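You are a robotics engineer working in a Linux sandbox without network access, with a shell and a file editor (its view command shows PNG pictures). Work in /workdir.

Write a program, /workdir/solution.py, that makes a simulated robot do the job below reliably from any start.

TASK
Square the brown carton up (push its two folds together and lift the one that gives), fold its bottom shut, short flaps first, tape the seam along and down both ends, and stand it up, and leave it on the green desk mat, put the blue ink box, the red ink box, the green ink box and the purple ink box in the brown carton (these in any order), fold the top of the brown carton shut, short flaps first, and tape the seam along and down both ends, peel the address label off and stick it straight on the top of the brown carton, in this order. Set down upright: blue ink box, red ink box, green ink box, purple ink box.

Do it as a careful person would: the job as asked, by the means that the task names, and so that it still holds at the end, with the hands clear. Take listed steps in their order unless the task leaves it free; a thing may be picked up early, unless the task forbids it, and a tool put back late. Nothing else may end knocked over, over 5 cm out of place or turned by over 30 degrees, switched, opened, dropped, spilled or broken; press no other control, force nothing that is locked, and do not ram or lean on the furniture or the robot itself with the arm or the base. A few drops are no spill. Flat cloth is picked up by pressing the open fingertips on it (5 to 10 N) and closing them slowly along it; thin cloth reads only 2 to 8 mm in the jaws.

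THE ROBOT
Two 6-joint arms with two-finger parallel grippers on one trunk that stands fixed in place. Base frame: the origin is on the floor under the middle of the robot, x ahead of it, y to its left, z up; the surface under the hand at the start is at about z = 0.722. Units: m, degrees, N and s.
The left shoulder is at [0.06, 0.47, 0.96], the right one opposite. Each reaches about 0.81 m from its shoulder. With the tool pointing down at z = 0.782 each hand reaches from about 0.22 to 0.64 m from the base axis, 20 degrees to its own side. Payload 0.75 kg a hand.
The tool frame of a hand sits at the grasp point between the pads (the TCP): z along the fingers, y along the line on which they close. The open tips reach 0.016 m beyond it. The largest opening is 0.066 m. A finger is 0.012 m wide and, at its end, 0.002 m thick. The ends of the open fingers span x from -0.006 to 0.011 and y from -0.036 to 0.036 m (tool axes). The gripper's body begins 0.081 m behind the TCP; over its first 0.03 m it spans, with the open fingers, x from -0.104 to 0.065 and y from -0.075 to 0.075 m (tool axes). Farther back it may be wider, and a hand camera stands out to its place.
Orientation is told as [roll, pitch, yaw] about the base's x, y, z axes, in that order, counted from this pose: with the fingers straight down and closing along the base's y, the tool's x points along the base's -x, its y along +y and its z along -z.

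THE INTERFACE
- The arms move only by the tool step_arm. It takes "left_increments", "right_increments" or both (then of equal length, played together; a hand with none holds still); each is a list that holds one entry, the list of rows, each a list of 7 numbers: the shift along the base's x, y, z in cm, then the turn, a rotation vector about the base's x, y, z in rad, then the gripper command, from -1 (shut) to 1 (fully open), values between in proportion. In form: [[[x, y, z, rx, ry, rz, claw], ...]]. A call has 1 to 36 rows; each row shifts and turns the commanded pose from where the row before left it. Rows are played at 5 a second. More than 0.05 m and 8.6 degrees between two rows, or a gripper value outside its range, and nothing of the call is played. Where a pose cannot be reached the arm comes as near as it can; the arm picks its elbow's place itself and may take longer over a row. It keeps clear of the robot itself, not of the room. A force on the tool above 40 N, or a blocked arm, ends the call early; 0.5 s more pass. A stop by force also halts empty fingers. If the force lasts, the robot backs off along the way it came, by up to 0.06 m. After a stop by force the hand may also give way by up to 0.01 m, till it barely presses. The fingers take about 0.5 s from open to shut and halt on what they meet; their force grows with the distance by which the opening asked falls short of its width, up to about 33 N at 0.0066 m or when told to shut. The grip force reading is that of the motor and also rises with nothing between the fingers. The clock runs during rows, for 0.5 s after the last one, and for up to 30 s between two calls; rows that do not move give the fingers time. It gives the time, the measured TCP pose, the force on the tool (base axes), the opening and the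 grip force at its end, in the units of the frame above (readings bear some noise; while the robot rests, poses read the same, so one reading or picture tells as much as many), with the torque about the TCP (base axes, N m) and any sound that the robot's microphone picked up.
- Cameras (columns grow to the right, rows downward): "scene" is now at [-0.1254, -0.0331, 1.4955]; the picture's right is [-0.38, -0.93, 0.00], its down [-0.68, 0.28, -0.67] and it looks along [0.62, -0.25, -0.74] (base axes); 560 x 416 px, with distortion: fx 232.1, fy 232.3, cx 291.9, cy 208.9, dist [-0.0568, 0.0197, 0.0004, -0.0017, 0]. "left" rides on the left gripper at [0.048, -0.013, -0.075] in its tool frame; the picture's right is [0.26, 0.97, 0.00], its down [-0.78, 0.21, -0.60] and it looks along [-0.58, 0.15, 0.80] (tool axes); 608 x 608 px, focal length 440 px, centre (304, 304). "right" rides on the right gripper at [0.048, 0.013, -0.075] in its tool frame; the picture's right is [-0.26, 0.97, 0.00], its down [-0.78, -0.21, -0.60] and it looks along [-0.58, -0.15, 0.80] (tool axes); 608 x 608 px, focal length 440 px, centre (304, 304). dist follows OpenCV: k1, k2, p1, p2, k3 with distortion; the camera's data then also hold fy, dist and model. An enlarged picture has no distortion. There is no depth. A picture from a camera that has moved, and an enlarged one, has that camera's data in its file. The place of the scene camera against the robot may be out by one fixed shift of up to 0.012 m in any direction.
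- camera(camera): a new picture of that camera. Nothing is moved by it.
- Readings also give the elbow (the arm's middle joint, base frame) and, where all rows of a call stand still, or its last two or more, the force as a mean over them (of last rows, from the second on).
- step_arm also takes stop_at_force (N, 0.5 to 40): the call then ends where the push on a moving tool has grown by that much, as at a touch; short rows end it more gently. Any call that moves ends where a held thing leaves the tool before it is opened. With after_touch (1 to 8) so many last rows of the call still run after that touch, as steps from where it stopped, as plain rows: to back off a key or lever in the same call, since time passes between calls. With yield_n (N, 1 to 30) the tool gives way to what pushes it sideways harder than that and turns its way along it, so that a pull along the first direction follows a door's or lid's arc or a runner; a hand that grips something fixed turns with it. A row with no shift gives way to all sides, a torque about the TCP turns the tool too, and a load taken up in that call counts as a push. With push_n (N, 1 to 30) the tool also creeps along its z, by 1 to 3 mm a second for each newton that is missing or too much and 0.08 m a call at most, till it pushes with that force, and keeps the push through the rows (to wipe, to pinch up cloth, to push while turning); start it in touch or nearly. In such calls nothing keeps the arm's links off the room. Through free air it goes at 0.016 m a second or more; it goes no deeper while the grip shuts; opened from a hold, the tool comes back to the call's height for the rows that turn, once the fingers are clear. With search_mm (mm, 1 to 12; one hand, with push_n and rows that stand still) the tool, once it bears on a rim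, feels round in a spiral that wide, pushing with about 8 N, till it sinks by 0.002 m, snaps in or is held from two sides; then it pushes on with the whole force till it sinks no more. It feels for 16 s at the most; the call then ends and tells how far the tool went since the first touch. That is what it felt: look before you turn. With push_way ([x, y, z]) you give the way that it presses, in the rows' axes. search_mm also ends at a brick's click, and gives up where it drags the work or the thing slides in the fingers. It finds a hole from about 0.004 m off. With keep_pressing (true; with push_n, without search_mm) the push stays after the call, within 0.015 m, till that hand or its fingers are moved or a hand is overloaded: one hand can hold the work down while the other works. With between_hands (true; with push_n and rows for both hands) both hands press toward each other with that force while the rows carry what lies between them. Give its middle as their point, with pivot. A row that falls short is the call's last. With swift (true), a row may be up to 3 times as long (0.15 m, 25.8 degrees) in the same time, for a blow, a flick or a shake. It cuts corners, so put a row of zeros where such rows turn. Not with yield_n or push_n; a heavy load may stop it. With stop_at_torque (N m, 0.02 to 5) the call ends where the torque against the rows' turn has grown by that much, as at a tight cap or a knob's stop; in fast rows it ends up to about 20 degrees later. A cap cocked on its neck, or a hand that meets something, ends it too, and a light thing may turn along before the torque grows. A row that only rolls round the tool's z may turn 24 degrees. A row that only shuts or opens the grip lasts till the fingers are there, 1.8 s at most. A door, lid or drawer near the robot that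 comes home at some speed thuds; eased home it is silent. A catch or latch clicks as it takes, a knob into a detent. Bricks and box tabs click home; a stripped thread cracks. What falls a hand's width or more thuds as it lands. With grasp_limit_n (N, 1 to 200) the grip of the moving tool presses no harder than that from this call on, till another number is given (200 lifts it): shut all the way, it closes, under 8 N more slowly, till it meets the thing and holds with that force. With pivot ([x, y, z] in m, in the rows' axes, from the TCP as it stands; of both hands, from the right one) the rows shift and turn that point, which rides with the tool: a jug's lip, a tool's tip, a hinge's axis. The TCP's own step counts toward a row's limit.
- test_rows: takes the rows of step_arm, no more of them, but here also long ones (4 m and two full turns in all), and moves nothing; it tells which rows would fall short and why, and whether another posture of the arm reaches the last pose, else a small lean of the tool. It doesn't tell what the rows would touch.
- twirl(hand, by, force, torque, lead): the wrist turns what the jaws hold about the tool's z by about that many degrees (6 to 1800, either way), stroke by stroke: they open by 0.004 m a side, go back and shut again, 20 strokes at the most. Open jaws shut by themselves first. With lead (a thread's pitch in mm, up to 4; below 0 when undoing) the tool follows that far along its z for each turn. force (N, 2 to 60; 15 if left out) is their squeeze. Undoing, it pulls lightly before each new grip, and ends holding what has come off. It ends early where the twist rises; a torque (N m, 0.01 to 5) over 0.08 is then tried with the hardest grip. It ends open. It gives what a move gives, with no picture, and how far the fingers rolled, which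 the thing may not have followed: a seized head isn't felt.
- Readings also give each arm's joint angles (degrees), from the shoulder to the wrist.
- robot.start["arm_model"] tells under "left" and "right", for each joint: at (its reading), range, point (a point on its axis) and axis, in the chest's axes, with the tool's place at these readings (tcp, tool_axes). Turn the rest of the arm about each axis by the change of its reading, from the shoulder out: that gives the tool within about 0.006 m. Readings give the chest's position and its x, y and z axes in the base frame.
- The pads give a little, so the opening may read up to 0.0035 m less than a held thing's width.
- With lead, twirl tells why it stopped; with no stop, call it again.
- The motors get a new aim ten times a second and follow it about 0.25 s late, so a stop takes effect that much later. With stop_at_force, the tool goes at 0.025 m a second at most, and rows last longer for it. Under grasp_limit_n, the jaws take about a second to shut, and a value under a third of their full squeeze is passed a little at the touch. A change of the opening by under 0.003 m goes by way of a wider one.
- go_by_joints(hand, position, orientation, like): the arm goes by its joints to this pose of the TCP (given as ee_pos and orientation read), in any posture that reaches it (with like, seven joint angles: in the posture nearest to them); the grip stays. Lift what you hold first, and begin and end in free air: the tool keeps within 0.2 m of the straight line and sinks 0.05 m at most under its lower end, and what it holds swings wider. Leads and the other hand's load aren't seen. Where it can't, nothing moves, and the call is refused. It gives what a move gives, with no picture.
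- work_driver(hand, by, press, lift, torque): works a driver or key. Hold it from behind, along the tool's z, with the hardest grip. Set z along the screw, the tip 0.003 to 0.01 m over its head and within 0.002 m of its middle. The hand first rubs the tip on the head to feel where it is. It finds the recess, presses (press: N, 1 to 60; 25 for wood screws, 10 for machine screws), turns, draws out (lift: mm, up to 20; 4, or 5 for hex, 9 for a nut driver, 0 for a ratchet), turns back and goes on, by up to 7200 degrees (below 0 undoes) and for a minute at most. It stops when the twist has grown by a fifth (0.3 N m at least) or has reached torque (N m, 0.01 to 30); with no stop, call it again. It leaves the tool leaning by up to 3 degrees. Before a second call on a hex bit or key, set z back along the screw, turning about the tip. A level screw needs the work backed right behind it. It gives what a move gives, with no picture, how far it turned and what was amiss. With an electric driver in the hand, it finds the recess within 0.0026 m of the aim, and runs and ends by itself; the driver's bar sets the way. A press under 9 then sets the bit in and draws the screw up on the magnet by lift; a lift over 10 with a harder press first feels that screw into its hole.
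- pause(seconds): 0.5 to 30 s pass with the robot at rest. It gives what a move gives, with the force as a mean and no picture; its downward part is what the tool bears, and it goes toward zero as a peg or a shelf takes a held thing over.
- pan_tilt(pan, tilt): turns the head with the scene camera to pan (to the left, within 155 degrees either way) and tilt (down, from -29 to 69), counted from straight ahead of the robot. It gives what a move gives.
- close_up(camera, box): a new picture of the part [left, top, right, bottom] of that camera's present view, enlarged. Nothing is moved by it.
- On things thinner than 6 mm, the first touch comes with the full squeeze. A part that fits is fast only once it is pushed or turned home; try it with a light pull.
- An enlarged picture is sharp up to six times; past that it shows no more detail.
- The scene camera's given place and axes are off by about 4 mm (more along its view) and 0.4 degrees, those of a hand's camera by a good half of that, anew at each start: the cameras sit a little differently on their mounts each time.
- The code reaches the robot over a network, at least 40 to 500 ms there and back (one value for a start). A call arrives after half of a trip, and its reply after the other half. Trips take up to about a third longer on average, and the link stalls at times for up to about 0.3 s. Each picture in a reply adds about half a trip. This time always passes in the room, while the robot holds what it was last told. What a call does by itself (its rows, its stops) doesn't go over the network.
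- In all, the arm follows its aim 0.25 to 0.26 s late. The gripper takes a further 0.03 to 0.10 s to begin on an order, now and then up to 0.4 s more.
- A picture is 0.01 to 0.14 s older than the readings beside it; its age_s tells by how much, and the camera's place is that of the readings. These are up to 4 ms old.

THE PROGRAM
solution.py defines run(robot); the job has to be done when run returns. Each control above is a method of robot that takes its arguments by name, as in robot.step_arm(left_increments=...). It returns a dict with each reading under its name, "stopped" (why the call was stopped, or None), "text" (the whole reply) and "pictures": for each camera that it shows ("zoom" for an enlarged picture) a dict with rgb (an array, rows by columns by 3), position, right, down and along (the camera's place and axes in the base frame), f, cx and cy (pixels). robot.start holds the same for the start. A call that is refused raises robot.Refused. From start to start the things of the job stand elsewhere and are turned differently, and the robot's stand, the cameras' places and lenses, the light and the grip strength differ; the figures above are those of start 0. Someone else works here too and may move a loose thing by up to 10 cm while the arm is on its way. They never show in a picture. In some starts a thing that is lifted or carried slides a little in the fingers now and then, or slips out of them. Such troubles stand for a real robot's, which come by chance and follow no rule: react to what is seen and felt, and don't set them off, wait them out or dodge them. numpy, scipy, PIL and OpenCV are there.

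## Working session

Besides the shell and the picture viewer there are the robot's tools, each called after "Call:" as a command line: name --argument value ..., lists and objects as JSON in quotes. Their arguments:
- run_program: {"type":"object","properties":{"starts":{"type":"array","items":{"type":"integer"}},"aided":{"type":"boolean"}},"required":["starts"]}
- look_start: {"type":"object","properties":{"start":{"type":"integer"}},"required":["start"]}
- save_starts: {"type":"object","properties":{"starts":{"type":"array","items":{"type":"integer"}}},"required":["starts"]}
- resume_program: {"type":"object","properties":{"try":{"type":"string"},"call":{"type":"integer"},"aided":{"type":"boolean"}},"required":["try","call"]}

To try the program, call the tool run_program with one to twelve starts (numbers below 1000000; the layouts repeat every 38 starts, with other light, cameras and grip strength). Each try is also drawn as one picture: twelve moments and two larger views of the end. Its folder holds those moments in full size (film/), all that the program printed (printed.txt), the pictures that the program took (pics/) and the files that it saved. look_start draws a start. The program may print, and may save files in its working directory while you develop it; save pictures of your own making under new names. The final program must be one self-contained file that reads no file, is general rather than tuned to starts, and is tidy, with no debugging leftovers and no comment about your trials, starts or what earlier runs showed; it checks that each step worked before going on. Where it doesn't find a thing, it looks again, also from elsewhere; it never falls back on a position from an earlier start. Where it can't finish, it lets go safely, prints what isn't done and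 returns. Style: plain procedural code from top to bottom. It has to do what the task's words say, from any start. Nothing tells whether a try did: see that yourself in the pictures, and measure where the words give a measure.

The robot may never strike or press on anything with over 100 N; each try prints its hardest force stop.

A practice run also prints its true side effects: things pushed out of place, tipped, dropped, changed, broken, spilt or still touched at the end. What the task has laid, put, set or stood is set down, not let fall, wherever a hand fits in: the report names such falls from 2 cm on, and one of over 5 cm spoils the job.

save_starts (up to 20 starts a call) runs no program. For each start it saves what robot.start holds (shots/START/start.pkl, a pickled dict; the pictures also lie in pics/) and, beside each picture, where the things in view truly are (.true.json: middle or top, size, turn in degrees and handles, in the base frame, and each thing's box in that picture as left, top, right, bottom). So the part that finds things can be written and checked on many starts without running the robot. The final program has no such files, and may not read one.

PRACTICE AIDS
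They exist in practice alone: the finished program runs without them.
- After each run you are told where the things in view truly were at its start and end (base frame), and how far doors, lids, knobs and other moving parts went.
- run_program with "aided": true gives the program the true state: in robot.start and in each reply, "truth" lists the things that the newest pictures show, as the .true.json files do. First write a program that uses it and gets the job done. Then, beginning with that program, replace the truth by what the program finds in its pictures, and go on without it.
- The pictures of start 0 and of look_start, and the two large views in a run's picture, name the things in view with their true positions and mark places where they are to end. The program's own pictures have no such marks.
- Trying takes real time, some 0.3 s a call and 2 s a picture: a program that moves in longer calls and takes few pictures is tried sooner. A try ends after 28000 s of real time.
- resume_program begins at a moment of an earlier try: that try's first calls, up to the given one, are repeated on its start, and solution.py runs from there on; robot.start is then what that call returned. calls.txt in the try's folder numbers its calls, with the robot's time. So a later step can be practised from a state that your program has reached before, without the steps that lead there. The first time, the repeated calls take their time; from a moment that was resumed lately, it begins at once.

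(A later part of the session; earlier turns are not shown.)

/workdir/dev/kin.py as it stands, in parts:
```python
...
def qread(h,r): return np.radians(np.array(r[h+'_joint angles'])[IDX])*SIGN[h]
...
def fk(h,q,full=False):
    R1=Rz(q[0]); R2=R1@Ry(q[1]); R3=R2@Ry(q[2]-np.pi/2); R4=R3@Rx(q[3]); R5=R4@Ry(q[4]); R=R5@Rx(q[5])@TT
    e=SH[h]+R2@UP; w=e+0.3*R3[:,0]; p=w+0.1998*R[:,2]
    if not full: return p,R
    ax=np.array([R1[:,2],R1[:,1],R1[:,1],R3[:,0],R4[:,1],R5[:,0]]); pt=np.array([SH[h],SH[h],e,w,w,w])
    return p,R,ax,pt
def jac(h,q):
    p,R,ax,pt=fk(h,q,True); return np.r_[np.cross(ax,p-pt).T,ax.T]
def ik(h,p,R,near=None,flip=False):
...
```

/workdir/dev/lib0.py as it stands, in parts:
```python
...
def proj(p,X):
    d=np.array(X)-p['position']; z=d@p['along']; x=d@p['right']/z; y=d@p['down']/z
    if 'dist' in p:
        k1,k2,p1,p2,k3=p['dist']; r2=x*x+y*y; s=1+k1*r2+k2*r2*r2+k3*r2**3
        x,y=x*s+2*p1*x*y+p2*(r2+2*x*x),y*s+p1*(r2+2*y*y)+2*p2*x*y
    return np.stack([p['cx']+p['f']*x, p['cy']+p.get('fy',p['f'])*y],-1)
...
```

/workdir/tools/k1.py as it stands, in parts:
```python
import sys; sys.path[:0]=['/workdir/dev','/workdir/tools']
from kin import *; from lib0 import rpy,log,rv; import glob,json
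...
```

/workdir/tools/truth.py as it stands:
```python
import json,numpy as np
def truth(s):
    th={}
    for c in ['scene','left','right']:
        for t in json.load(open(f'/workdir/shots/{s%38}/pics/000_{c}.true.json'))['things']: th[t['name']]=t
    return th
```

Call:
run_program --starts '[9,32,47]' --aided true

```text
start 9: the program ran to its end; ended at 207 s after 138 calls; force stops 0; side effects: none; picture: runs/011_start9/film.png
truly, at the start (base frame, m): brown carton middle [0.415, -0.12, 0.724], turned -90.0 degrees; green desk mat top [0.42, -0.19, 0.722], turned -90.0 degrees; blue ink box middle [0.31, 0.06, 0.751], turned -86.0 degrees; brown carton inside top [0.365, -0.12, 0.795], turned -90.0 degrees; red ink box middle [0.313, 0.119, 0.751], turned -176.0 degrees; green ink box middle [0.381, 0.032, 0.752], turned -57.0 degrees; purple ink box middle [0.382, 0.144, 0.751], turned -9.0 degrees; address label middle [0.506, 0.11, 0.795], turned -90.0 degrees; brown carton left bottom flap middle [0.328, -0.09, 0.73], turned to 0.0 degrees (shut 90.0, open 0.0); brown carton front bottom flap middle [0.324, -0.12, 0.724], turned to 0.0 degrees (shut 90.0, open 0.0); brown carton left wall middle [0.415, -0.09, 0.73], turned to 2.0 degrees (shut 90.0, open 0.0); brown carton back bottom flap middle [0.324, -0.26, 0.733], turned to 0.0 degrees (shut 90.0, open 0.0); brown carton back wall middle [0.415, -0.26, 0.733], turned to 178.0 degrees (shut 90.0, open 0.0); label feeder middle [0.546, 0.11, 0.757], turned -90.0 degrees; brown carton left top flap middle [0.502, -0.09, 0.73], turned to 0.0 degrees (shut 90.0, open 0.0); brown carton front top flap middle [0.506, -0.12, 0.724], turned to 0.0 degrees (shut 90.0, open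 0.0)
truly, at the end (base frame, m): brown carton middle [0.415, -0.12, 0.724], turned -90.0 degrees; green desk mat top [0.42, -0.19, 0.722], turned -90.0 degrees; blue ink box middle [0.31, 0.06, 0.751], turned -86.0 degrees; brown carton inside top [0.365, -0.12, 0.795], turned -90.0 degrees; red ink box middle [0.313, 0.119, 0.751], turned -176.0 degrees; green ink box middle [0.381, 0.032, 0.752], turned -57.0 degrees; purple ink box middle [0.382, 0.144, 0.751], turned -9.0 degrees; address label middle [0.506, 0.11, 0.795], turned -90.0 degrees; red tape gun middle [0.434, -0.486, 0.749], turned 10.0 degrees
truly, parts that move: brown carton left bottom flap turns from 90 (shut) to 0 (open) degrees: 0 at the start, 0 to 0 on the way, 0 at the end; brown carton front bottom flap turns from 90 (shut) to 0 (open) degrees: 0 at the start, 0 to 0 on the way, 0 at the end; brown carton left wall turns from 90 (shut) to 0 (open) degrees: 2 at the start, 2 to 2 on the way, 2 at the end; brown carton back bottom flap turns from 90 (shut) to 0 (open) degrees: 0 at the start, 0 to 0 on the way, 0 at the end; brown carton back wall turns from 90 (shut) to 0 (open) degrees: 178 at the start, 178 to 178 on the way, 178 at the end; brown carton left top flap turns from 90 (shut) to 0 (open) degrees: 0 at the start, 0 to 0 on the way, 0 at the end; brown carton front top flap turns from 90 (shut) to 0 (open) degrees: 0 at the start, 0 to 0 on the way, 0 at the end; brown carton back top flap turns from 90 (shut) to 0 (open) degrees: 0 at the start, 0 to 0 on the way, 0 at the end

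start 32: the program ran to its end; ended at 189 s after 138 calls; force stops 0; side effects: none; picture: runs/011_start32/film.png
truly, at the start (base frame, m): brown carton middle [0.465, -0.07, 0.724], turned -90.0 degrees; green desk mat top [0.47, -0.14, 0.722], turned -90.0 degrees; blue ink box middle [0.304, 0.061, 0.752], turned -104.0 degrees; brown carton inside top [0.415, -0.07, 0.795], turned -90.0 degrees; red ink box middle [0.338, 0.236, 0.751], turned 45.0 degrees; green ink box middle [0.402, 0.09, 0.751], turned -92.0 degrees; purple ink box middle [0.462, 0.22, 0.751], turned 107.0 degrees; address label middle [0.556, 0.16, 0.795], turned -90.0 degrees; brown carton left bottom flap middle [0.378, -0.04, 0.73], turned to 0.0 degrees (shut 90.0, open 0.0); brown carton front bottom flap middle [0.374, -0.07, 0.724], turned to 0.0 degrees (shut 90.0, open 0.0); label feeder middle [0.596, 0.16, 0.757], turned -90.0 degrees; brown carton back bottom flap middle [0.374, -0.21, 0.733], turned to 0.0 degrees (shut 90.0, open 0.0); brown carton left wall middle [0.465, -0.04, 0.73], turned to 2.0 degrees (shut 90.0, open 0.0); brown carton back wall middle [0.465, -0.21, 0.733], turned to 178.0 degrees (shut 90.0, open 0.0); brown carton left top flap middle [0.552, -0.04, 0.73], turned to 0.0 degrees (shut 90.0, open 0.0); brown carton front top flap middle [0.556, -0.07, 0.724], turned to 0.0 degrees (shut 90.0, open 0.0)
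truly, at the end (base frame, m): brown carton middle [0.465, -0.07, 0.724], turned -90.0 degrees; green desk mat top [0.47, -0.14, 0.722], turned -90.0 degrees; blue ink box middle [0.304, 0.061, 0.752], turned -104.0 degrees; brown carton inside top [0.415, -0.07, 0.795], turned -90.0 degrees; red ink box middle [0.338, 0.236, 0.751], turned 45.0 degrees; green ink box middle [0.402, 0.09, 0.751], turned -92.0 degrees; purple ink box middle [0.462, 0.22, 0.751], turned 107.0 degrees; address label middle [0.556, 0.16, 0.795], turned -90.0 degrees
truly, parts that move: brown carton left bottom flap turns from 90 (shut) to 0 (open) degrees: 0 at the start, 0 to 0 on the way, 0 at the end; brown carton front bottom flap turns from 90 (shut) to 0 (open) degrees: 0 at the start, 0 to 0 on the way, 0 at the end; brown carton back bottom flap turns from 90 (shut) to 0 (open) degrees: 0 at the start, 0 to 0 on the way, 0 at the end; brown carton left wall turns from 90 (shut) to 0 (open) degrees: 2 at the start, 2 to 2 on the way, 2 at the end; brown carton back wall turns from 90 (shut) to 0 (open) degrees: 178 at the start, 178 to 178 on the way, 178 at the end; brown carton left top flap turns from 90 (shut) to 0 (open) degrees: 0 at the start, 0 to 0 on the way, 0 at the end; brown carton front top flap turns from 90 (shut) to 0 (open) degrees: 0 at the start, 0 to 0 on the way, 0 at the end; brown carton back top flap turns from 90 (shut) to 0 (open) degrees: 0 at the start, 0 to 0 on the way, 0 at the end

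start 47: the program ran to its end; ended at 187 s after 139 calls; force stops 0; side effects: none; picture: runs/011_start47/film.png
truly, at the start (base frame, m): brown carton middle [0.415, -0.12, 0.724], turned -90.0 degrees; green desk mat top [0.42, -0.19, 0.722], turned -90.0 degrees; blue ink box middle [0.31, 0.06, 0.751], turned -86.0 degrees; brown carton inside top [0.365, -0.12, 0.795], turned -90.0 degrees; red ink box middle [0.313, 0.119, 0.751], turned -176.0 degrees; green ink box middle [0.381, 0.032, 0.752], turned -57.0 degrees; purple ink box middle [0.382, 0.144, 0.751], turned -8.0 degrees; address label middle [0.505, 0.11, 0.795], turned -90.0 degrees; label feeder middle [0.546, 0.11, 0.757], turned -90.0 degrees; brown carton left bottom flap middle [0.328, -0.09, 0.73], turned to 0.0 degrees (shut 90.0, open 0.0); brown carton front bottom flap middle [0.324, -0.12, 0.724], turned to 0.0 degrees (shut 90.0, open 0.0); brown carton left wall middle [0.415, -0.09, 0.73], turned to 2.0 degrees (shut 90.0, open 0.0); brown carton back bottom flap middle [0.324, -0.26, 0.733], turned to 0.0 degrees (shut 90.0, open 0.0); brown carton back wall middle [0.415, -0.26, 0.733], turned to 178.0 degrees (shut 90.0, open 0.0); brown carton left top flap middle [0.502, -0.09, 0.73], turned to 0.0 degrees (shut 90.0, open 0.0); brown carton front top flap middle [0.506, -0.12, 0.724], turned to 0.0 degrees (shut 90.0, open 0.0)
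truly, at the end (base frame, m): brown carton middle [0.415, -0.12, 0.724], turned -90.0 degrees; green desk mat top [0.42, -0.19, 0.722], turned -90.0 degrees; blue ink box middle [0.31, 0.06, 0.751], turned -86.0 degrees; brown carton inside top [0.365, -0.12, 0.795], turned -90.0 degrees; red ink box middle [0.313, 0.119, 0.751], turned -176.0 degrees; green ink box middle [0.381, 0.032, 0.752], turned -57.0 degrees; purple ink box middle [0.382, 0.144, 0.751], turned -8.0 degrees; address label middle [0.505, 0.11, 0.795], turned -90.0 degrees; red tape gun middle [0.434, -0.486, 0.749], turned 10.0 degrees
truly, parts that move: brown carton left bottom flap turns from 90 (shut) to 0 (open) degrees: 0 at the start, 0 to 0 on the way, 0 at the end; brown carton front bottom flap turns from 90 (shut) to 0 (open) degrees: 0 at the start, 0 to 0 on the way, 0 at the end; brown carton left wall turns from 90 (shut) to 0 (open) degrees: 2 at the start, 2 to 2 on the way, 2 at the end; brown carton back bottom flap turns from 90 (shut) to 0 (open) degrees: 0 at the start, 0 to 0 on the way, 0 at the end; brown carton back wall turns from 90 (shut) to 0 (open) degrees: 178 at the start, 178 to 178 on the way, 178 at the end; brown carton left top flap turns from 90 (shut) to 0 (open) degrees: 0 at the start, 0 to 0 on the way, 0 at the end; brown carton front top flap turns from 90 (shut) to 0 (open) degrees: 0 at the start, 0 to 0 on the way, 0 at the end; brown carton back top flap turns from 90 (shut) to 0 (open) degrees: 0 at the start, 0 to 0 on the way, 0 at the end
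```

```bash
cd /workdir; cat > tools/pnp.py <<'E'
import sys; sys.path[:0]=['/workdir/dev','/workdir/tools']
from kin import *; from lib0 import rpy,log,rv,proj; import glob,json,cv2
from truth import truth
from scipy.optimize import least_squares
from scipy import ndimage as ni
from PIL import Image
def classes(rgb):
    f=cv2.GaussianBlur(rgb.astype(np.float32),(0,0),0.8)+2; v=f.mean(2)
    grey=(f.max(2)/f.min(2)<1.3)&(v>np.percentile(v,70)); wb=np.median(f[grey],0) if grey.sum()>200 else np.ones(3)*180
    f=f/wb; a=np.log(f[...,0]/f[...,1]); b=np.log(f[...,2]/f[...,1]); v=f.mean(2)
    c=np.zeros(v.shape,np.uint8)
    c[(abs(a)<0.15)&(abs(b)<0.15)&(v>0.5)]=1; c[(a<-0.25)&(v>0.12)]=2; c[(a>0.12)&(b<-0.2)&(v>0.12)]=3
    return c
def edges(P,rgb,c,X,D,cin,cout,w):
    uv=proj(P,X); t=proj(P,X+0.001*D)-uv; t/=np.linalg.norm(t,axis=1)[:,None]; n=np.c_[-t[:,1],t[:,0]]
    s=np.arange(-w-5,w+5.01,0.5); pts=uv[:,None]+s[None,:,None]*n[:,None]-0.5
    cl=ni.map_coordinates(c,[pts[...,1],pts[...,0]],order=0)
    col=np.stack([ni.map_coordinates(rgb[...,k].astype(float),[pts[...,1],pts[...,0]],order=1) for k in range(3)],-1)
    i=np.arange(10,len(s)-10); ok=(cl[:,i-8]==cin[:,None])&(cl[:,i+8]==cout[:,None])
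    g=np.where((cin==2)[:,None],np.linalg.norm(col[:,i+2]-col[:,i-2],axis=2),0)
    lg=np.log((col[...,0]+3)/(col[...,1]+3)); g=g+np.where((cin==3)[:,None],100*(lg[:,i-2]-lg[:,i+2]),0)
    g=ni.gaussian_filter1d(g,1.5,axis=1)*ok; k=g.argmax(1); good=(g.max(1)>10)&((X-P['position'])@P['along']>0.03)
    return uv+s[i][k][:,None]*n,n,good
def moved(P,x):
    Q=rv(x[3:]); return dict(P,position=P['position']+x[:3],right=Q@P['right'],down=Q@P['down'],along=Q@P['along'])
def model(s):
    T=truth(s); m=np.array(T['green desk mat']['top']); c=np.array(T['brown carton']['centre']); c[2]=0
    segs=[]
    q=[m+[i*.15,j*.2,0] for i,j in((1,1),(-1,1),(-1,-1),(1,-1))]
    for k in range(4): segs.append((q[k],q[(k+1)%4],2,1))
    X=[];D=[];a=[];b=[]
    for p,q,i,o in segs:
        for t in np.linspace(0.02,0.98,60): X.append(p+(q-p)*t); D.append((q-p)/np.linalg.norm(q-p)); a.append(i); b.append(o)
    return map(np.array,(X,D,a,b))
if __name__=='__main__':
  for s in (9,32,47):
    X,D,ci,co=model(s); out=[]
    for f in sorted(glob.glob(f'runs/011_start{s}/s*t.pkl')):
        d=pickle.load(open(f,'rb')); P=d['pic']; rgb=np.array(Image.open(f[:-3]+'png')); c=classes(rgb); x=np.zeros(6)
        for w,sg in ((70,0.001),(40,0.002),(15,0.01),(5,0.03),(3,0.03)):
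            uv,n,g=edges(moved(P,x),rgb,c,X,D,ci,co,w)
            r=least_squares(lambda x:np.r_[((proj(moved(P,x),X[g])-uv[g])*n[g]).sum(1),x[:3]/sg,x[3:]/0.1],x,loss='soft_l1',f_scale=w/8); x=r.x
        H=r.jac.T@r.jac; sd=np.sqrt(np.diag(np.linalg.inv(H))); h=f[:-4].split('_')[-1]
        out.append(dict(h=h,r=d['r'],P=P,x=x,H=H,X=X[g],uv=uv[g],n=n[g],rms=np.std(r.fun)))
        if s==9 and len(out)%4==0: print(h[0],g.sum(),round(np.std(r.fun),2),(x[:3]*1000).round(),np.degrees(x[3:]).round(1),(sd[:3].max()*1000).round(1))
    pickle.dump(out,open(f'dev/cal{s}.pkl','wb'))
E
python3 tools/pnp.py
```

```text
l 136 0.16 [7. 5. 2.] [0.6 1.8 0.7] 0.7
l 130 0.35 [6. 5. 3.] [0.6 2.  0.6] 0.7
l 160 0.1 [5. 7. 7.] [-1.1  1.3 -1. ] 1.5
l 190 0.2 [5. 6. 5.] [ 0.3  2.1 -0.1] 0.7
l 152 0.42 [6. 4. 2.] [ 0.   2.3 -0.3] 1.2
r 70 0.55 [ 4. -3. -5.] [-1.4  1.2  1.7] 14.3
r 141 0.13 [ 0. -4. -3.] [0.1 0.8 2.6] 1.0
r 137 0.18 [ 1. -4. -4.] [-0.6  0.7  2.7] 0.8
r 112 0.17 [ 3.  3. -6.] [-1.9  1.1  2. ] 1.0
r 165 0.08 [ 4. 11. -3.] [-0.5 -0.   3. ] 1.1
r 204 0.34 [-1.  8. -1.] [ 0.2 -1.2  2.7] 0.9
```

```bash
cd /workdir; cat > tools/k2.py <<'E'
import sys; sys.path[:0]=['/workdir/dev','/workdir/tools']
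from kin import *; from lib0 import rpy,log,rv,proj
np.set_printoptions(precision=1)
def feats(o,use):
    h=o['h']; r=o['r']; q=qread(h,r); p,R,ax,pt=fk(h,q,True); c=o['P']['position']
    Jc=np.r_[np.cross(ax,c-pt).T,ax.T]; d=np.radians(1)
    g=np.array([0,0,-1.]); tg=np.zeros(6)
    for m,x,n in ((0.8,p-0.11*R[:,2]-0.01*R[:,0],6),(0.85,pt[2]*0.35+pt[3]*0.65,3),(0.8,pt[1]*0.3+pt[2]*0.7,2)):
        tg[:n]+=m*9.8*(np.cross(x-pt[:n],g)*ax[:n]).sum(1)
    tf=jac(h,q).T@np.r_[r[h+'_mean force'],r[h+'_torque']]
    B={'off':(Jc*d,2),'mount':(np.block([[R*1e-3,np.zeros((3,3))],[np.zeros((3,3)),R*d*0.1]]),2.5),
       'grav':((Jc*tg*d)[:,1:5],1),'sign':((Jc*np.tanh(tg/0.03)*d)[:,3:],1),'fric':(Jc*np.tanh(tf/[.5,.5,.5,.1,.1,.02])*d,0.5),'gain':(Jc*q*d,1),
       'base':(np.block([[np.eye(3)*1e-3,np.cross(np.eye(3),c-pt[0]).T[:,:2]*d],[np.zeros((3,3)),np.eye(3)[:,:2]*d]]),3),
       'len':(np.r_[np.c_[pt[2]-pt[1],pt[3]-pt[2]]/300,np.zeros((3,2))],3),
       'sin':(np.c_[Jc*np.sin(q)*d,Jc*np.cos(q)*d],1)}
    return [B[k] for k in use]
def run(use,show=False):
  line=[]
  for s in (9,32,47):
    D=pickle.load(open(f'dev/cal{s}.pkl','rb'))
    for h in ('left','right'):
        O=[o for o in D if o['h']==h and o['rms']<0.6 and np.sqrt(np.diag(np.linalg.inv(o['H']))[:3].max())<0.003]
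        A=[np.hstack([b for b,_ in feats(o,use)]) for o in O]; pr=np.concatenate([[sg]*b.shape[1] for b,sg in feats(O[0],use)])
        W=[np.linalg.inv(np.linalg.inv(o['H'])+np.diag([.0007]*3+[.002]*3)**2) for o in O]
        x=np.linalg.solve(sum(a.T@w@a for a,w in zip(A,W))+np.diag(1/pr**2),sum(a.T@w@o['x'] for a,w,o in zip(A,W,O)))
        e=np.array([a@x-o['x'] for a,o in zip(A,O)]); line.append(f"{np.sqrt((e[:,:3]**2).mean())*1000:.1f}/{np.degrees(np.sqrt((e[:,3:]**2).mean())):.2f}")
        if show: print(s,h[0],len(O),*np.split(x,np.cumsum([b.shape[1] for b,_ in feats(O[0],use)])[:-1]))
  print(use,*line)
if __name__=='__main__':
  run(['off','mount'])
  for k in ('grav','sign','fric','gain','base','len','sin'): run(['off','mount',k])
  run(['off','mount','grav','sign'],True)
  for k in ('fric','gain','base','len','sin'): run(['off','mount','grav','sign',k])
E
python3 tools/k2.py
```

```text
Traceback (most recent call last):
  File "/workdir/tools/k2.py", line 30, in <module>
    run(['off','mount'])
    ~~~^^^^^^^^^^^^^^^^^
  File "/workdir/tools/k2.py", line 23, in run
    A=[np.hstack([b for b,_ in feats(o,use)]) for o in O]; pr=np.concatenate([[sg]*b.shape[1] for b,sg in feats(O[0],use)])
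                               ~~~~~^^^^^^^
  File "/workdir/tools/k2.py", line 10, in feats
    tf=jac(h,q).T@np.r_[r[h+'_mean force'],r[h+'_torque']]
                        ~^^^^^^^^^^^^^^^^^
KeyError: 'left_mean force'
```

```bash
cd /workdir; sed -i "s/r\[h+'_mean force'\]/r[h+'_ft_force']/" tools/k2.py; python3 tools/k2.py
```

```text
['off', 'mount'] 1.5/0.23 1.6/0.19 1.8/0.27 0.6/0.08 1.2/0.21 1.4/0.16
['off', 'mount', 'grav'] 1.5/0.23 1.5/0.19 1.8/0.26 0.6/0.08 1.2/0.20 1.4/0.17
['off', 'mount', 'sign'] 1.5/0.23 1.6/0.19 1.8/0.25 0.6/0.08 1.1/0.20 1.4/0.16
['off', 'mount', 'fric'] 1.6/0.23 1.6/0.19 1.8/0.24 0.6/0.08 1.2/0.20 1.4/0.16
['off', 'mount', 'gain'] 1.5/0.23 1.2/0.19 1.8/0.27 0.6/0.08 1.2/0.20 1.1/0.16
['off', 'mount', 'base'] 1.0/0.12 0.5/0.07 1.2/0.16 0.6/0.07 0.8/0.11 0.5/0.06
['off', 'mount', 'len'] 1.4/0.22 1.1/0.17 1.8/0.27 0.6/0.08 1.1/0.20 0.9/0.13
['off', 'mount', 'sin'] 1.5/0.22 1.1/0.18 1.8/0.27 0.6/0.08 1.1/0.18 1.0/0.15
9 l 21 [ 0.8 -0.2 -0.4 -1.7  1.6  1.3] [ 0.7  1.7  1.  -0.5 -2.6 -0. ] [-0.   0.   0.1  0.1] [0. 0. 0.]
9 r 21 [-0.1  1.  -0.9 -0.6  2.1 -2.1] [-0.8 -2.7  5.9 -1.8 -0.3 -0.1] [-0.1 -0.1 -0.2 -0.1] [-0.  -0.   0.1]
32 l 14 [-0.9  0.1 -0.4  1.7 -0.7 -1.6] [-4.1  0.1  0.5  0.2 -0.1 -0.1] [ 0.   0.   0.  -0.1] [0.  0.2 0. ]
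32 r 21 [ 0.7 -0.4  0.3 -1.6 -0.6  0.4] [ 0.5  1.2  0.6 -0.6  0.6 -0. ] [ 0.  -0.   0.   0.1] [ 0. -0. -0.]
47 l 21 [ 0.8 -0.2 -1.  -1.8  1.5  1.8] [ 0.4  1.  -0.4 -0.5  1.3  0.2] [-0.   0.2  0.1  0.4] [0.  0.  0.1]
47 r 21 [-0.2  0.9 -0.8 -0.5  2.  -2.3] [ 3.2  1.5 -2.5  0.7 -0.7 -0.4] [-0.1 -0.1 -0.2 -0.1] [-0.  -0.   0.1]
['off', 'mount', 'grav', 'sign'] 1.5/0.23 1.5/0.19 1.8/0.25 0.6/0.08 1.1/0.20 1.4/0.17
['off', 'mount', 'grav', 'sign', 'fric'] 1.5/0.23 1.5/0.19 1.7/0.22 0.6/0.08 1.1/0.20 1.3/0.16
['off', 'mount', 'grav', 'sign', 'gain'] 1.5/0.22 1.2/0.19 1.8/0.25 0.6/0.08 1.1/0.19 1.1/0.16
['off', 'mount', 'grav', 'sign', 'base'] 1.0/0.11 0.5/0.07 1.2/0.16 0.5/0.07 0.8/0.11 0.5/0.06
['off', 'mount', 'grav', 'sign', 'len'] 1.4/0.22 1.1/0.16 1.8/0.25 0.6/0.08 1.1/0.19 0.9/0.13
['off', 'mount', 'grav', 'sign', 'sin'] 1.4/0.21 1.1/0.18 1.8/0.25 0.6/0.08 1.0/0.17 1.0/0.15
```

```bash
cd /workdir
cat > tools/k3.py <<'E'
import sys; sys.path[:0]=['/workdir/dev','/workdir/tools']
from k2 import *
run(['off','mount','base','len'],True)
np.set_printoptions(precision=3)
X=[];Y=[];G=[]
for s in (9,32,47):
    H=pickle.load(open(f'runs/011_start{s}/hist.pkl','rb'))
    for n,st in H.items():
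      if n-1 not in H or n<5: continue
      for h in ('left','right'):
        if np.allclose(st['cmd'][h][0],H[n-1]['cmd'][h][0]): continue
        r=st['r']; q=qread(h,r); J=jac(h,q); pm=np.array(r[h+'_ee_pos']); Rm=rpy(*r[h+'_orientation'])
        c=st['cmd'][h]; X.append(np.linalg.solve(J,np.r_[pm-c[0],log(Rm@c[1].T)])); Y.append(J.T@np.r_[r[h+'_ft_force'],r[h+'_torque']])
X=np.array(X);Y=np.array(Y)
for i in range(6):
    k=np.polyfit(X[:,i],Y[:,i],1); print(i,k,np.std(Y[:,i]-np.polyval(k,X[:,i])).round(3),np.percentile(Y[:,i],[5,25,75,95]),np.degrees(np.percentile(X[:,i],[5,25,75,95])))
import cv2
im=np.full((220,1320,3),255,np.uint8)
for i in range(6):
    for x,y in zip(X[:,i]/X[:,i].std(),Y[:,i]/Y[:,i].std()): cv2.circle(im,(int(110+220*i+35*x),int(110-35*y)),1,(0,0,0),-1)
cv2.imwrite('pics/m.png',im)
E
python3 tools/k3.py
```

```text
9 l 21 [ 0.5 -0.3 -0.3 -1.6  1.5  1.1] [ 0.2  1.3  0.9  0.5 -1.9  0. ] [ 3.2  1.9  1.6 -0.   0.3] [0.4 0.2]
9 r 21 [ 0.3 -0.2 -0.2 -0.6  1.8 -1.8] [-0.9 -1.7  4.8 -2.3  1.  -0.2] [ 6.3  0.8 -0.1 -0.   0.3] [-0.2 -1.2]
32 l 14 [-0.5  0.1 -0.4  1.5 -0.6 -1.2] [-4.1  0.5  0.3 -0.9  0.2 -0.1] [-2.7 -3.6  1.3  0.4  0. ] [-0.7 -1.9]
32 r 21 [ 0.5 -0.   0.1 -1.6 -0.6  0.3] [ 0.7  1.   0.6 -0.3  0.5 -0. ] [-1.2  1.   0.2 -0.  -0. ] [ 0.2 -0.6]
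47 l 21 [ 0.5 -0.4 -0.2 -1.5  1.5  1.5] [ 0.3  0.2 -1.2  0.4  1.4  0.2] [ 3.7  1.1  1.7 -0.   0.4] [-0.3  0.2]
47 r 21 [ 0.2 -0.2 -0.2 -0.5  1.8 -2.1] [ 2.8  2.3 -1.9  0.5 -0.1 -0.5] [ 4.5 -0.   1.2 -0.1  0.3] [0.8 0. ]
['off', 'mount', 'base', 'len'] 1.0/0.12 0.5/0.07 1.2/0.16 0.5/0.07 0.8/0.11 0.5/0.06
0 [-30.819  -0.222] 0.799 [-1.829 -0.563  0.302  0.821] [-0.223 -0.076  0.101  0.279]
1 [1.987 0.307] 0.846 [-1.135 -0.155  0.85   1.559] [0.091 0.329 1.863 2.594]
2 [ 1.068 -0.076] 2.126 [-3.265 -2.024  1.984  3.058] [-0.585 -0.015  0.733  1.237]
3 [1.977 0.018] 0.206 [-0.305 -0.118  0.157  0.36 ] [-0.71  -0.257  0.132  0.465]
4 [-3.796 -0.176] 1.7 [-2.743 -1.539  1.2    2.464] [-0.537 -0.206  0.246  0.596]
5 [-0.021 -0.004] 0.037 [-0.06  -0.03   0.02   0.061] [-0.549 -0.141  0.225  0.567]
```

View /workdir/pics/m.png

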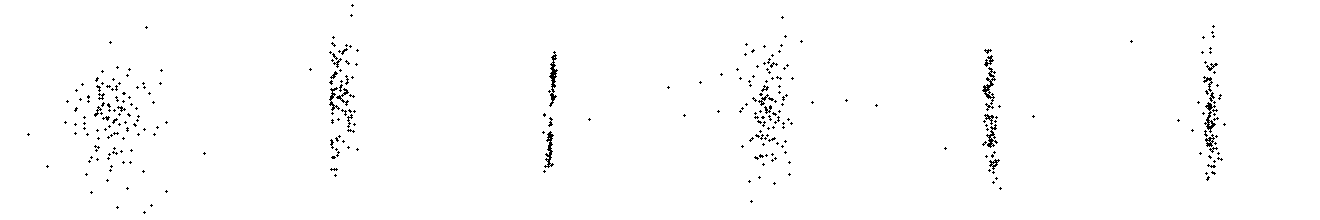

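```bash
cd /workdir; cat > tools/k4.py <<'E'
import sys; sys.path[:0]=['/workdir/dev','/workdir/tools']
from kin import *; from lib0 import rpy,log,I
def show(run,h,a,b):
    H=pickle.load(open(f'runs/{run}/hist.pkl','rb'))
    for n,st in H.items():
        if not a<=n<=b: continue
        r=st['r']; q=qread(h,r); J=jac(h,q); pm=np.array(r[h+'_ee_pos']); Rm=rpy(*r[h+'_orientation'])
        c=st['cmd'][h]; e=ik(h,pm,Rm,q)-ik(h,c[0],c[1],q)
        print(n,'e',I((pm-c[0])*1000),'| dq*10',I(np.degrees(e)*10),'| tau*10',I(10*J.T@np.r_[r[h+'_ft_force'],r[h+'_torque']]))
if __name__=='__main__':
    show('011_start9','left',4,30); print(); show('005_start9','right',2,26); print(); show('008_start20','right',23,27)
E
python3 tools/k4.py
```

```text
5 e -5 2 -11 | dq*10 -4 5 9 0 4 -1 | tau*10 11 7 28 -1 27 -1
6 e -4 4 -25 | dq*10 -1 19 7 1 0 -2 | tau*10 -11 -5 -33 1 -27 0
8 e -2 2 -13 | dq*10 -1 5 9 -5 -1 -5 | tau*10 19 -8 13 -5 23 -1
9 e 1 1 -30 | dq*10 1 29 -10 -12 5 10 | tau*10 -28 15 -14 2 -27 0
11 e -3 6 -31 | dq*10 0 25 4 4 5 1 | tau*10 -2 24 9 0 -1 0
12 e -1 3 -11 | dq*10 0 4 11 3 -2 -1 | tau*10 6 18 35 1 28 0
14 e -5 1 -28 | dq*10 -3 23 3 -4 0 3 | tau*10 -11 2 -28 1 -27 0
15 e -2 4 -27 | dq*10 1 22 2 -6 3 4 | tau*10 -7 -5 -32 3 -26 0
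17 e 1 0 -17 | dq*10 -1 19 1 5 -4 2 | tau*10 5 -1 -30 0 -25 0
18 e 0 4 -8 | dq*10 3 3 10 -1 -1 4 | tau*10 -4 8 27 0 18 0
20 e 1 1 -4 | dq*10 1 4 0 -3 -1 1 | tau*10 1 -16 -15 2 5 0
21 e -1 4 -9 | dq*10 1 5 7 1 3 -2 | tau*10 2 -12 8 -3 5 -1
23 e -4 5 -19 | dq*10 -2 17 8 4 -3 0 | tau*10 1 16 3 2 -4 0
24 e -1 4 -16 | dq*10 0 16 4 5 -2 -6 | tau*10 7 5 -21 -1 -12 1
26 e -2 3 -10 | dq*10 1 4 9 -5 -2 -2 | tau*10 16 12 30 -2 31 0
27 e -1 3 -26 | dq*10 2 23 0 -7 1 3 | tau*10 -14 8 -18 -2 -26 -1
29 e 0 2 -19 | dq*10 0 19 0 -6 1 0 | tau*10 -11 22 -7 3 -14 0
30 e 0 3 -8 | dq*10 0 4 6 -5 -1 0 | tau*10 16 -12 10 -5 12 0

2 e 0 -1 1 | dq*10 -1 0 -1 -1 3 -3 | tau*10 6 5 26 2 18 0
3 e 1 0 1 | dq*10 -1 0 -3 -1 3 -2 | tau*10 -1 7 25 -1 16 0
4 e 1 0 1 | dq*10 -1 1 -4 -1 4 -3 | tau*10 1 9 25 0 15 0
5 e 1 -1 -1 | dq*10 -1 0 0 -1 0 -3 | tau*10 0 7 18 0 10 0
6 e 0 -1 -1 | dq*10 -1 1 0 0 1 -3 | tau*10 2 10 29 0 17 0
7 e 1 0 0 | dq*10 -1 1 -2 -1 1 -3 | tau*10 1 5 26 0 18 0
8 e 1 0 0 | dq*10 -1 1 -1 -1 1 -3 | tau*10 1 7 28 0 18 0
9 e 1 0 2 | dq*10 -1 1 -4 -1 4 -3 | tau*10 0 4 15 0 11 0
10 e 1 0 3 | dq*10 -1 1 -8 -1 6 -3 | tau*10 -1 -10 -12 -1 -3 0
11 e 1 1 3 | dq*10 0 2 -8 -1 6 -2 | tau*10 4 -12 -15 1 -4 0
12 e 1 0 3 | dq*10 -1 1 -7 -1 5 -3 | tau*10 1 -14 -14 0 -3 0
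13 e 1 1 3 | dq*10 -1 2 -8 0 5 -3 | tau*10 1 -12 -14 0 -4 -1
14 e 1 0 2 | dq*10 0 1 -6 -1 5 -2 | tau*10 1 -13 -14 0 -3 0
15 e 2 1 4 | dq*10 -1 1 -10 0 6 -3 | tau*10 2 -15 -12 1 0 0
16 e 1 0 3 | dq*10 -1 1 -7 0 5 -3 | tau*10 4 -16 -15 1 -2 0
17 e -3 -1 -1 | dq*10 1 -3 6 -3 -1 7 | tau*10 9 -15 6 -5 9 0
19 e 1 2 -5 | dq*10 5 0 3 11 -15 0 | tau*10 -4 6 0 1 -2 0
23 e 0 1 -5 | dq*10 5 0 4 7 -15 2 | tau*10 -4 10 -1 2 -4 0
26 e -1 0 -2 | dq*10 1 3 3 2 4 4 | tau*10 9 -9 8 -5 7 0

23 e -4 -23 -4 | dq*10 -25 3 8 -26 8 8 | tau*10 -37 21 18 -13 4 0
25 e 1 -43 -2 | dq*10 -52 -2 12 -38 12 -11 | tau*10 -70 18 42 -27 20 -3
27 e 4 -53 0 | dq*10 -65 -5 13 -44 15 -21 | tau*10 -88 20 51 -35 27 -4
```

```bash
cd /workdir; cat >> dev/kin.py <<'E'
def grav(h,q):
    p,R,ax,pt=fk(h,q,True); tg=np.zeros(6)
    for m,x,n in ((0.8,p-0.11*R[:,2]-0.01*R[:,0],6),(0.85,pt[2]*0.35+pt[3]*0.65,3),(0.8,pt[1]*0.3+pt[2]*0.7,2)):
        tg[:n]+=m*9.8*(np.cross(x-pt[:n],[0,0,-1.])*ax[:n]).sum(1)
    return tg
E
cat > tools/k5.py <<'E'
import sys; sys.path[:0]=['/workdir/dev','/workdir/tools']
from kin import *; from lib0 import rpy,log,I; import cv2
runs=sys.argv[1:]
im=np.full((200*len(runs),1320,3),255,np.uint8)
for k,run in enumerate(runs):
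    H=pickle.load(open(f'runs/{run}/hist.pkl','rb')); ns=sorted(H)
    for a,n in zip(ns,ns[1:]):
      for h in ('left','right'):
        st=H[n]; r=st['r']; q=qread(h,r); c=st['cmd'][h]; qc=ik(h,c[0],c[1],q)
        if qc is None: continue
        e=np.degrees(q-qc); dq=np.degrees(q-qread(h,H[a]['r'])); tg=grav(h,q)
        for i in range(6):
            if abs(dq[i])<0.8: continue
            x=[q[0]/1.5,tg[1]/5-1,tg[2]/3-1,tg[3],tg[4],tg[5]*10][i]
            cv2.circle(im,(int(110+220*i+100*x),int(200*k+120-35*e[i])),2,(0,0,255) if dq[i]>0 else (255,0,0),-1 if h=='left' else 1)
    for y in (-1,0,1,2): cv2.line(im,(0,200*k+120-35*y),(1320,200*k+120-35*y),(0,0,0) if y==0 else (220,220,220))
for i in range(6): cv2.line(im,(220*i,0),(220*i,2000),(0,0,0))
cv2.imwrite('pics/m.png',im)
E
python3 tools/k5.py 011_start9 011_start32 011_start47
```

```text
(no output)
```

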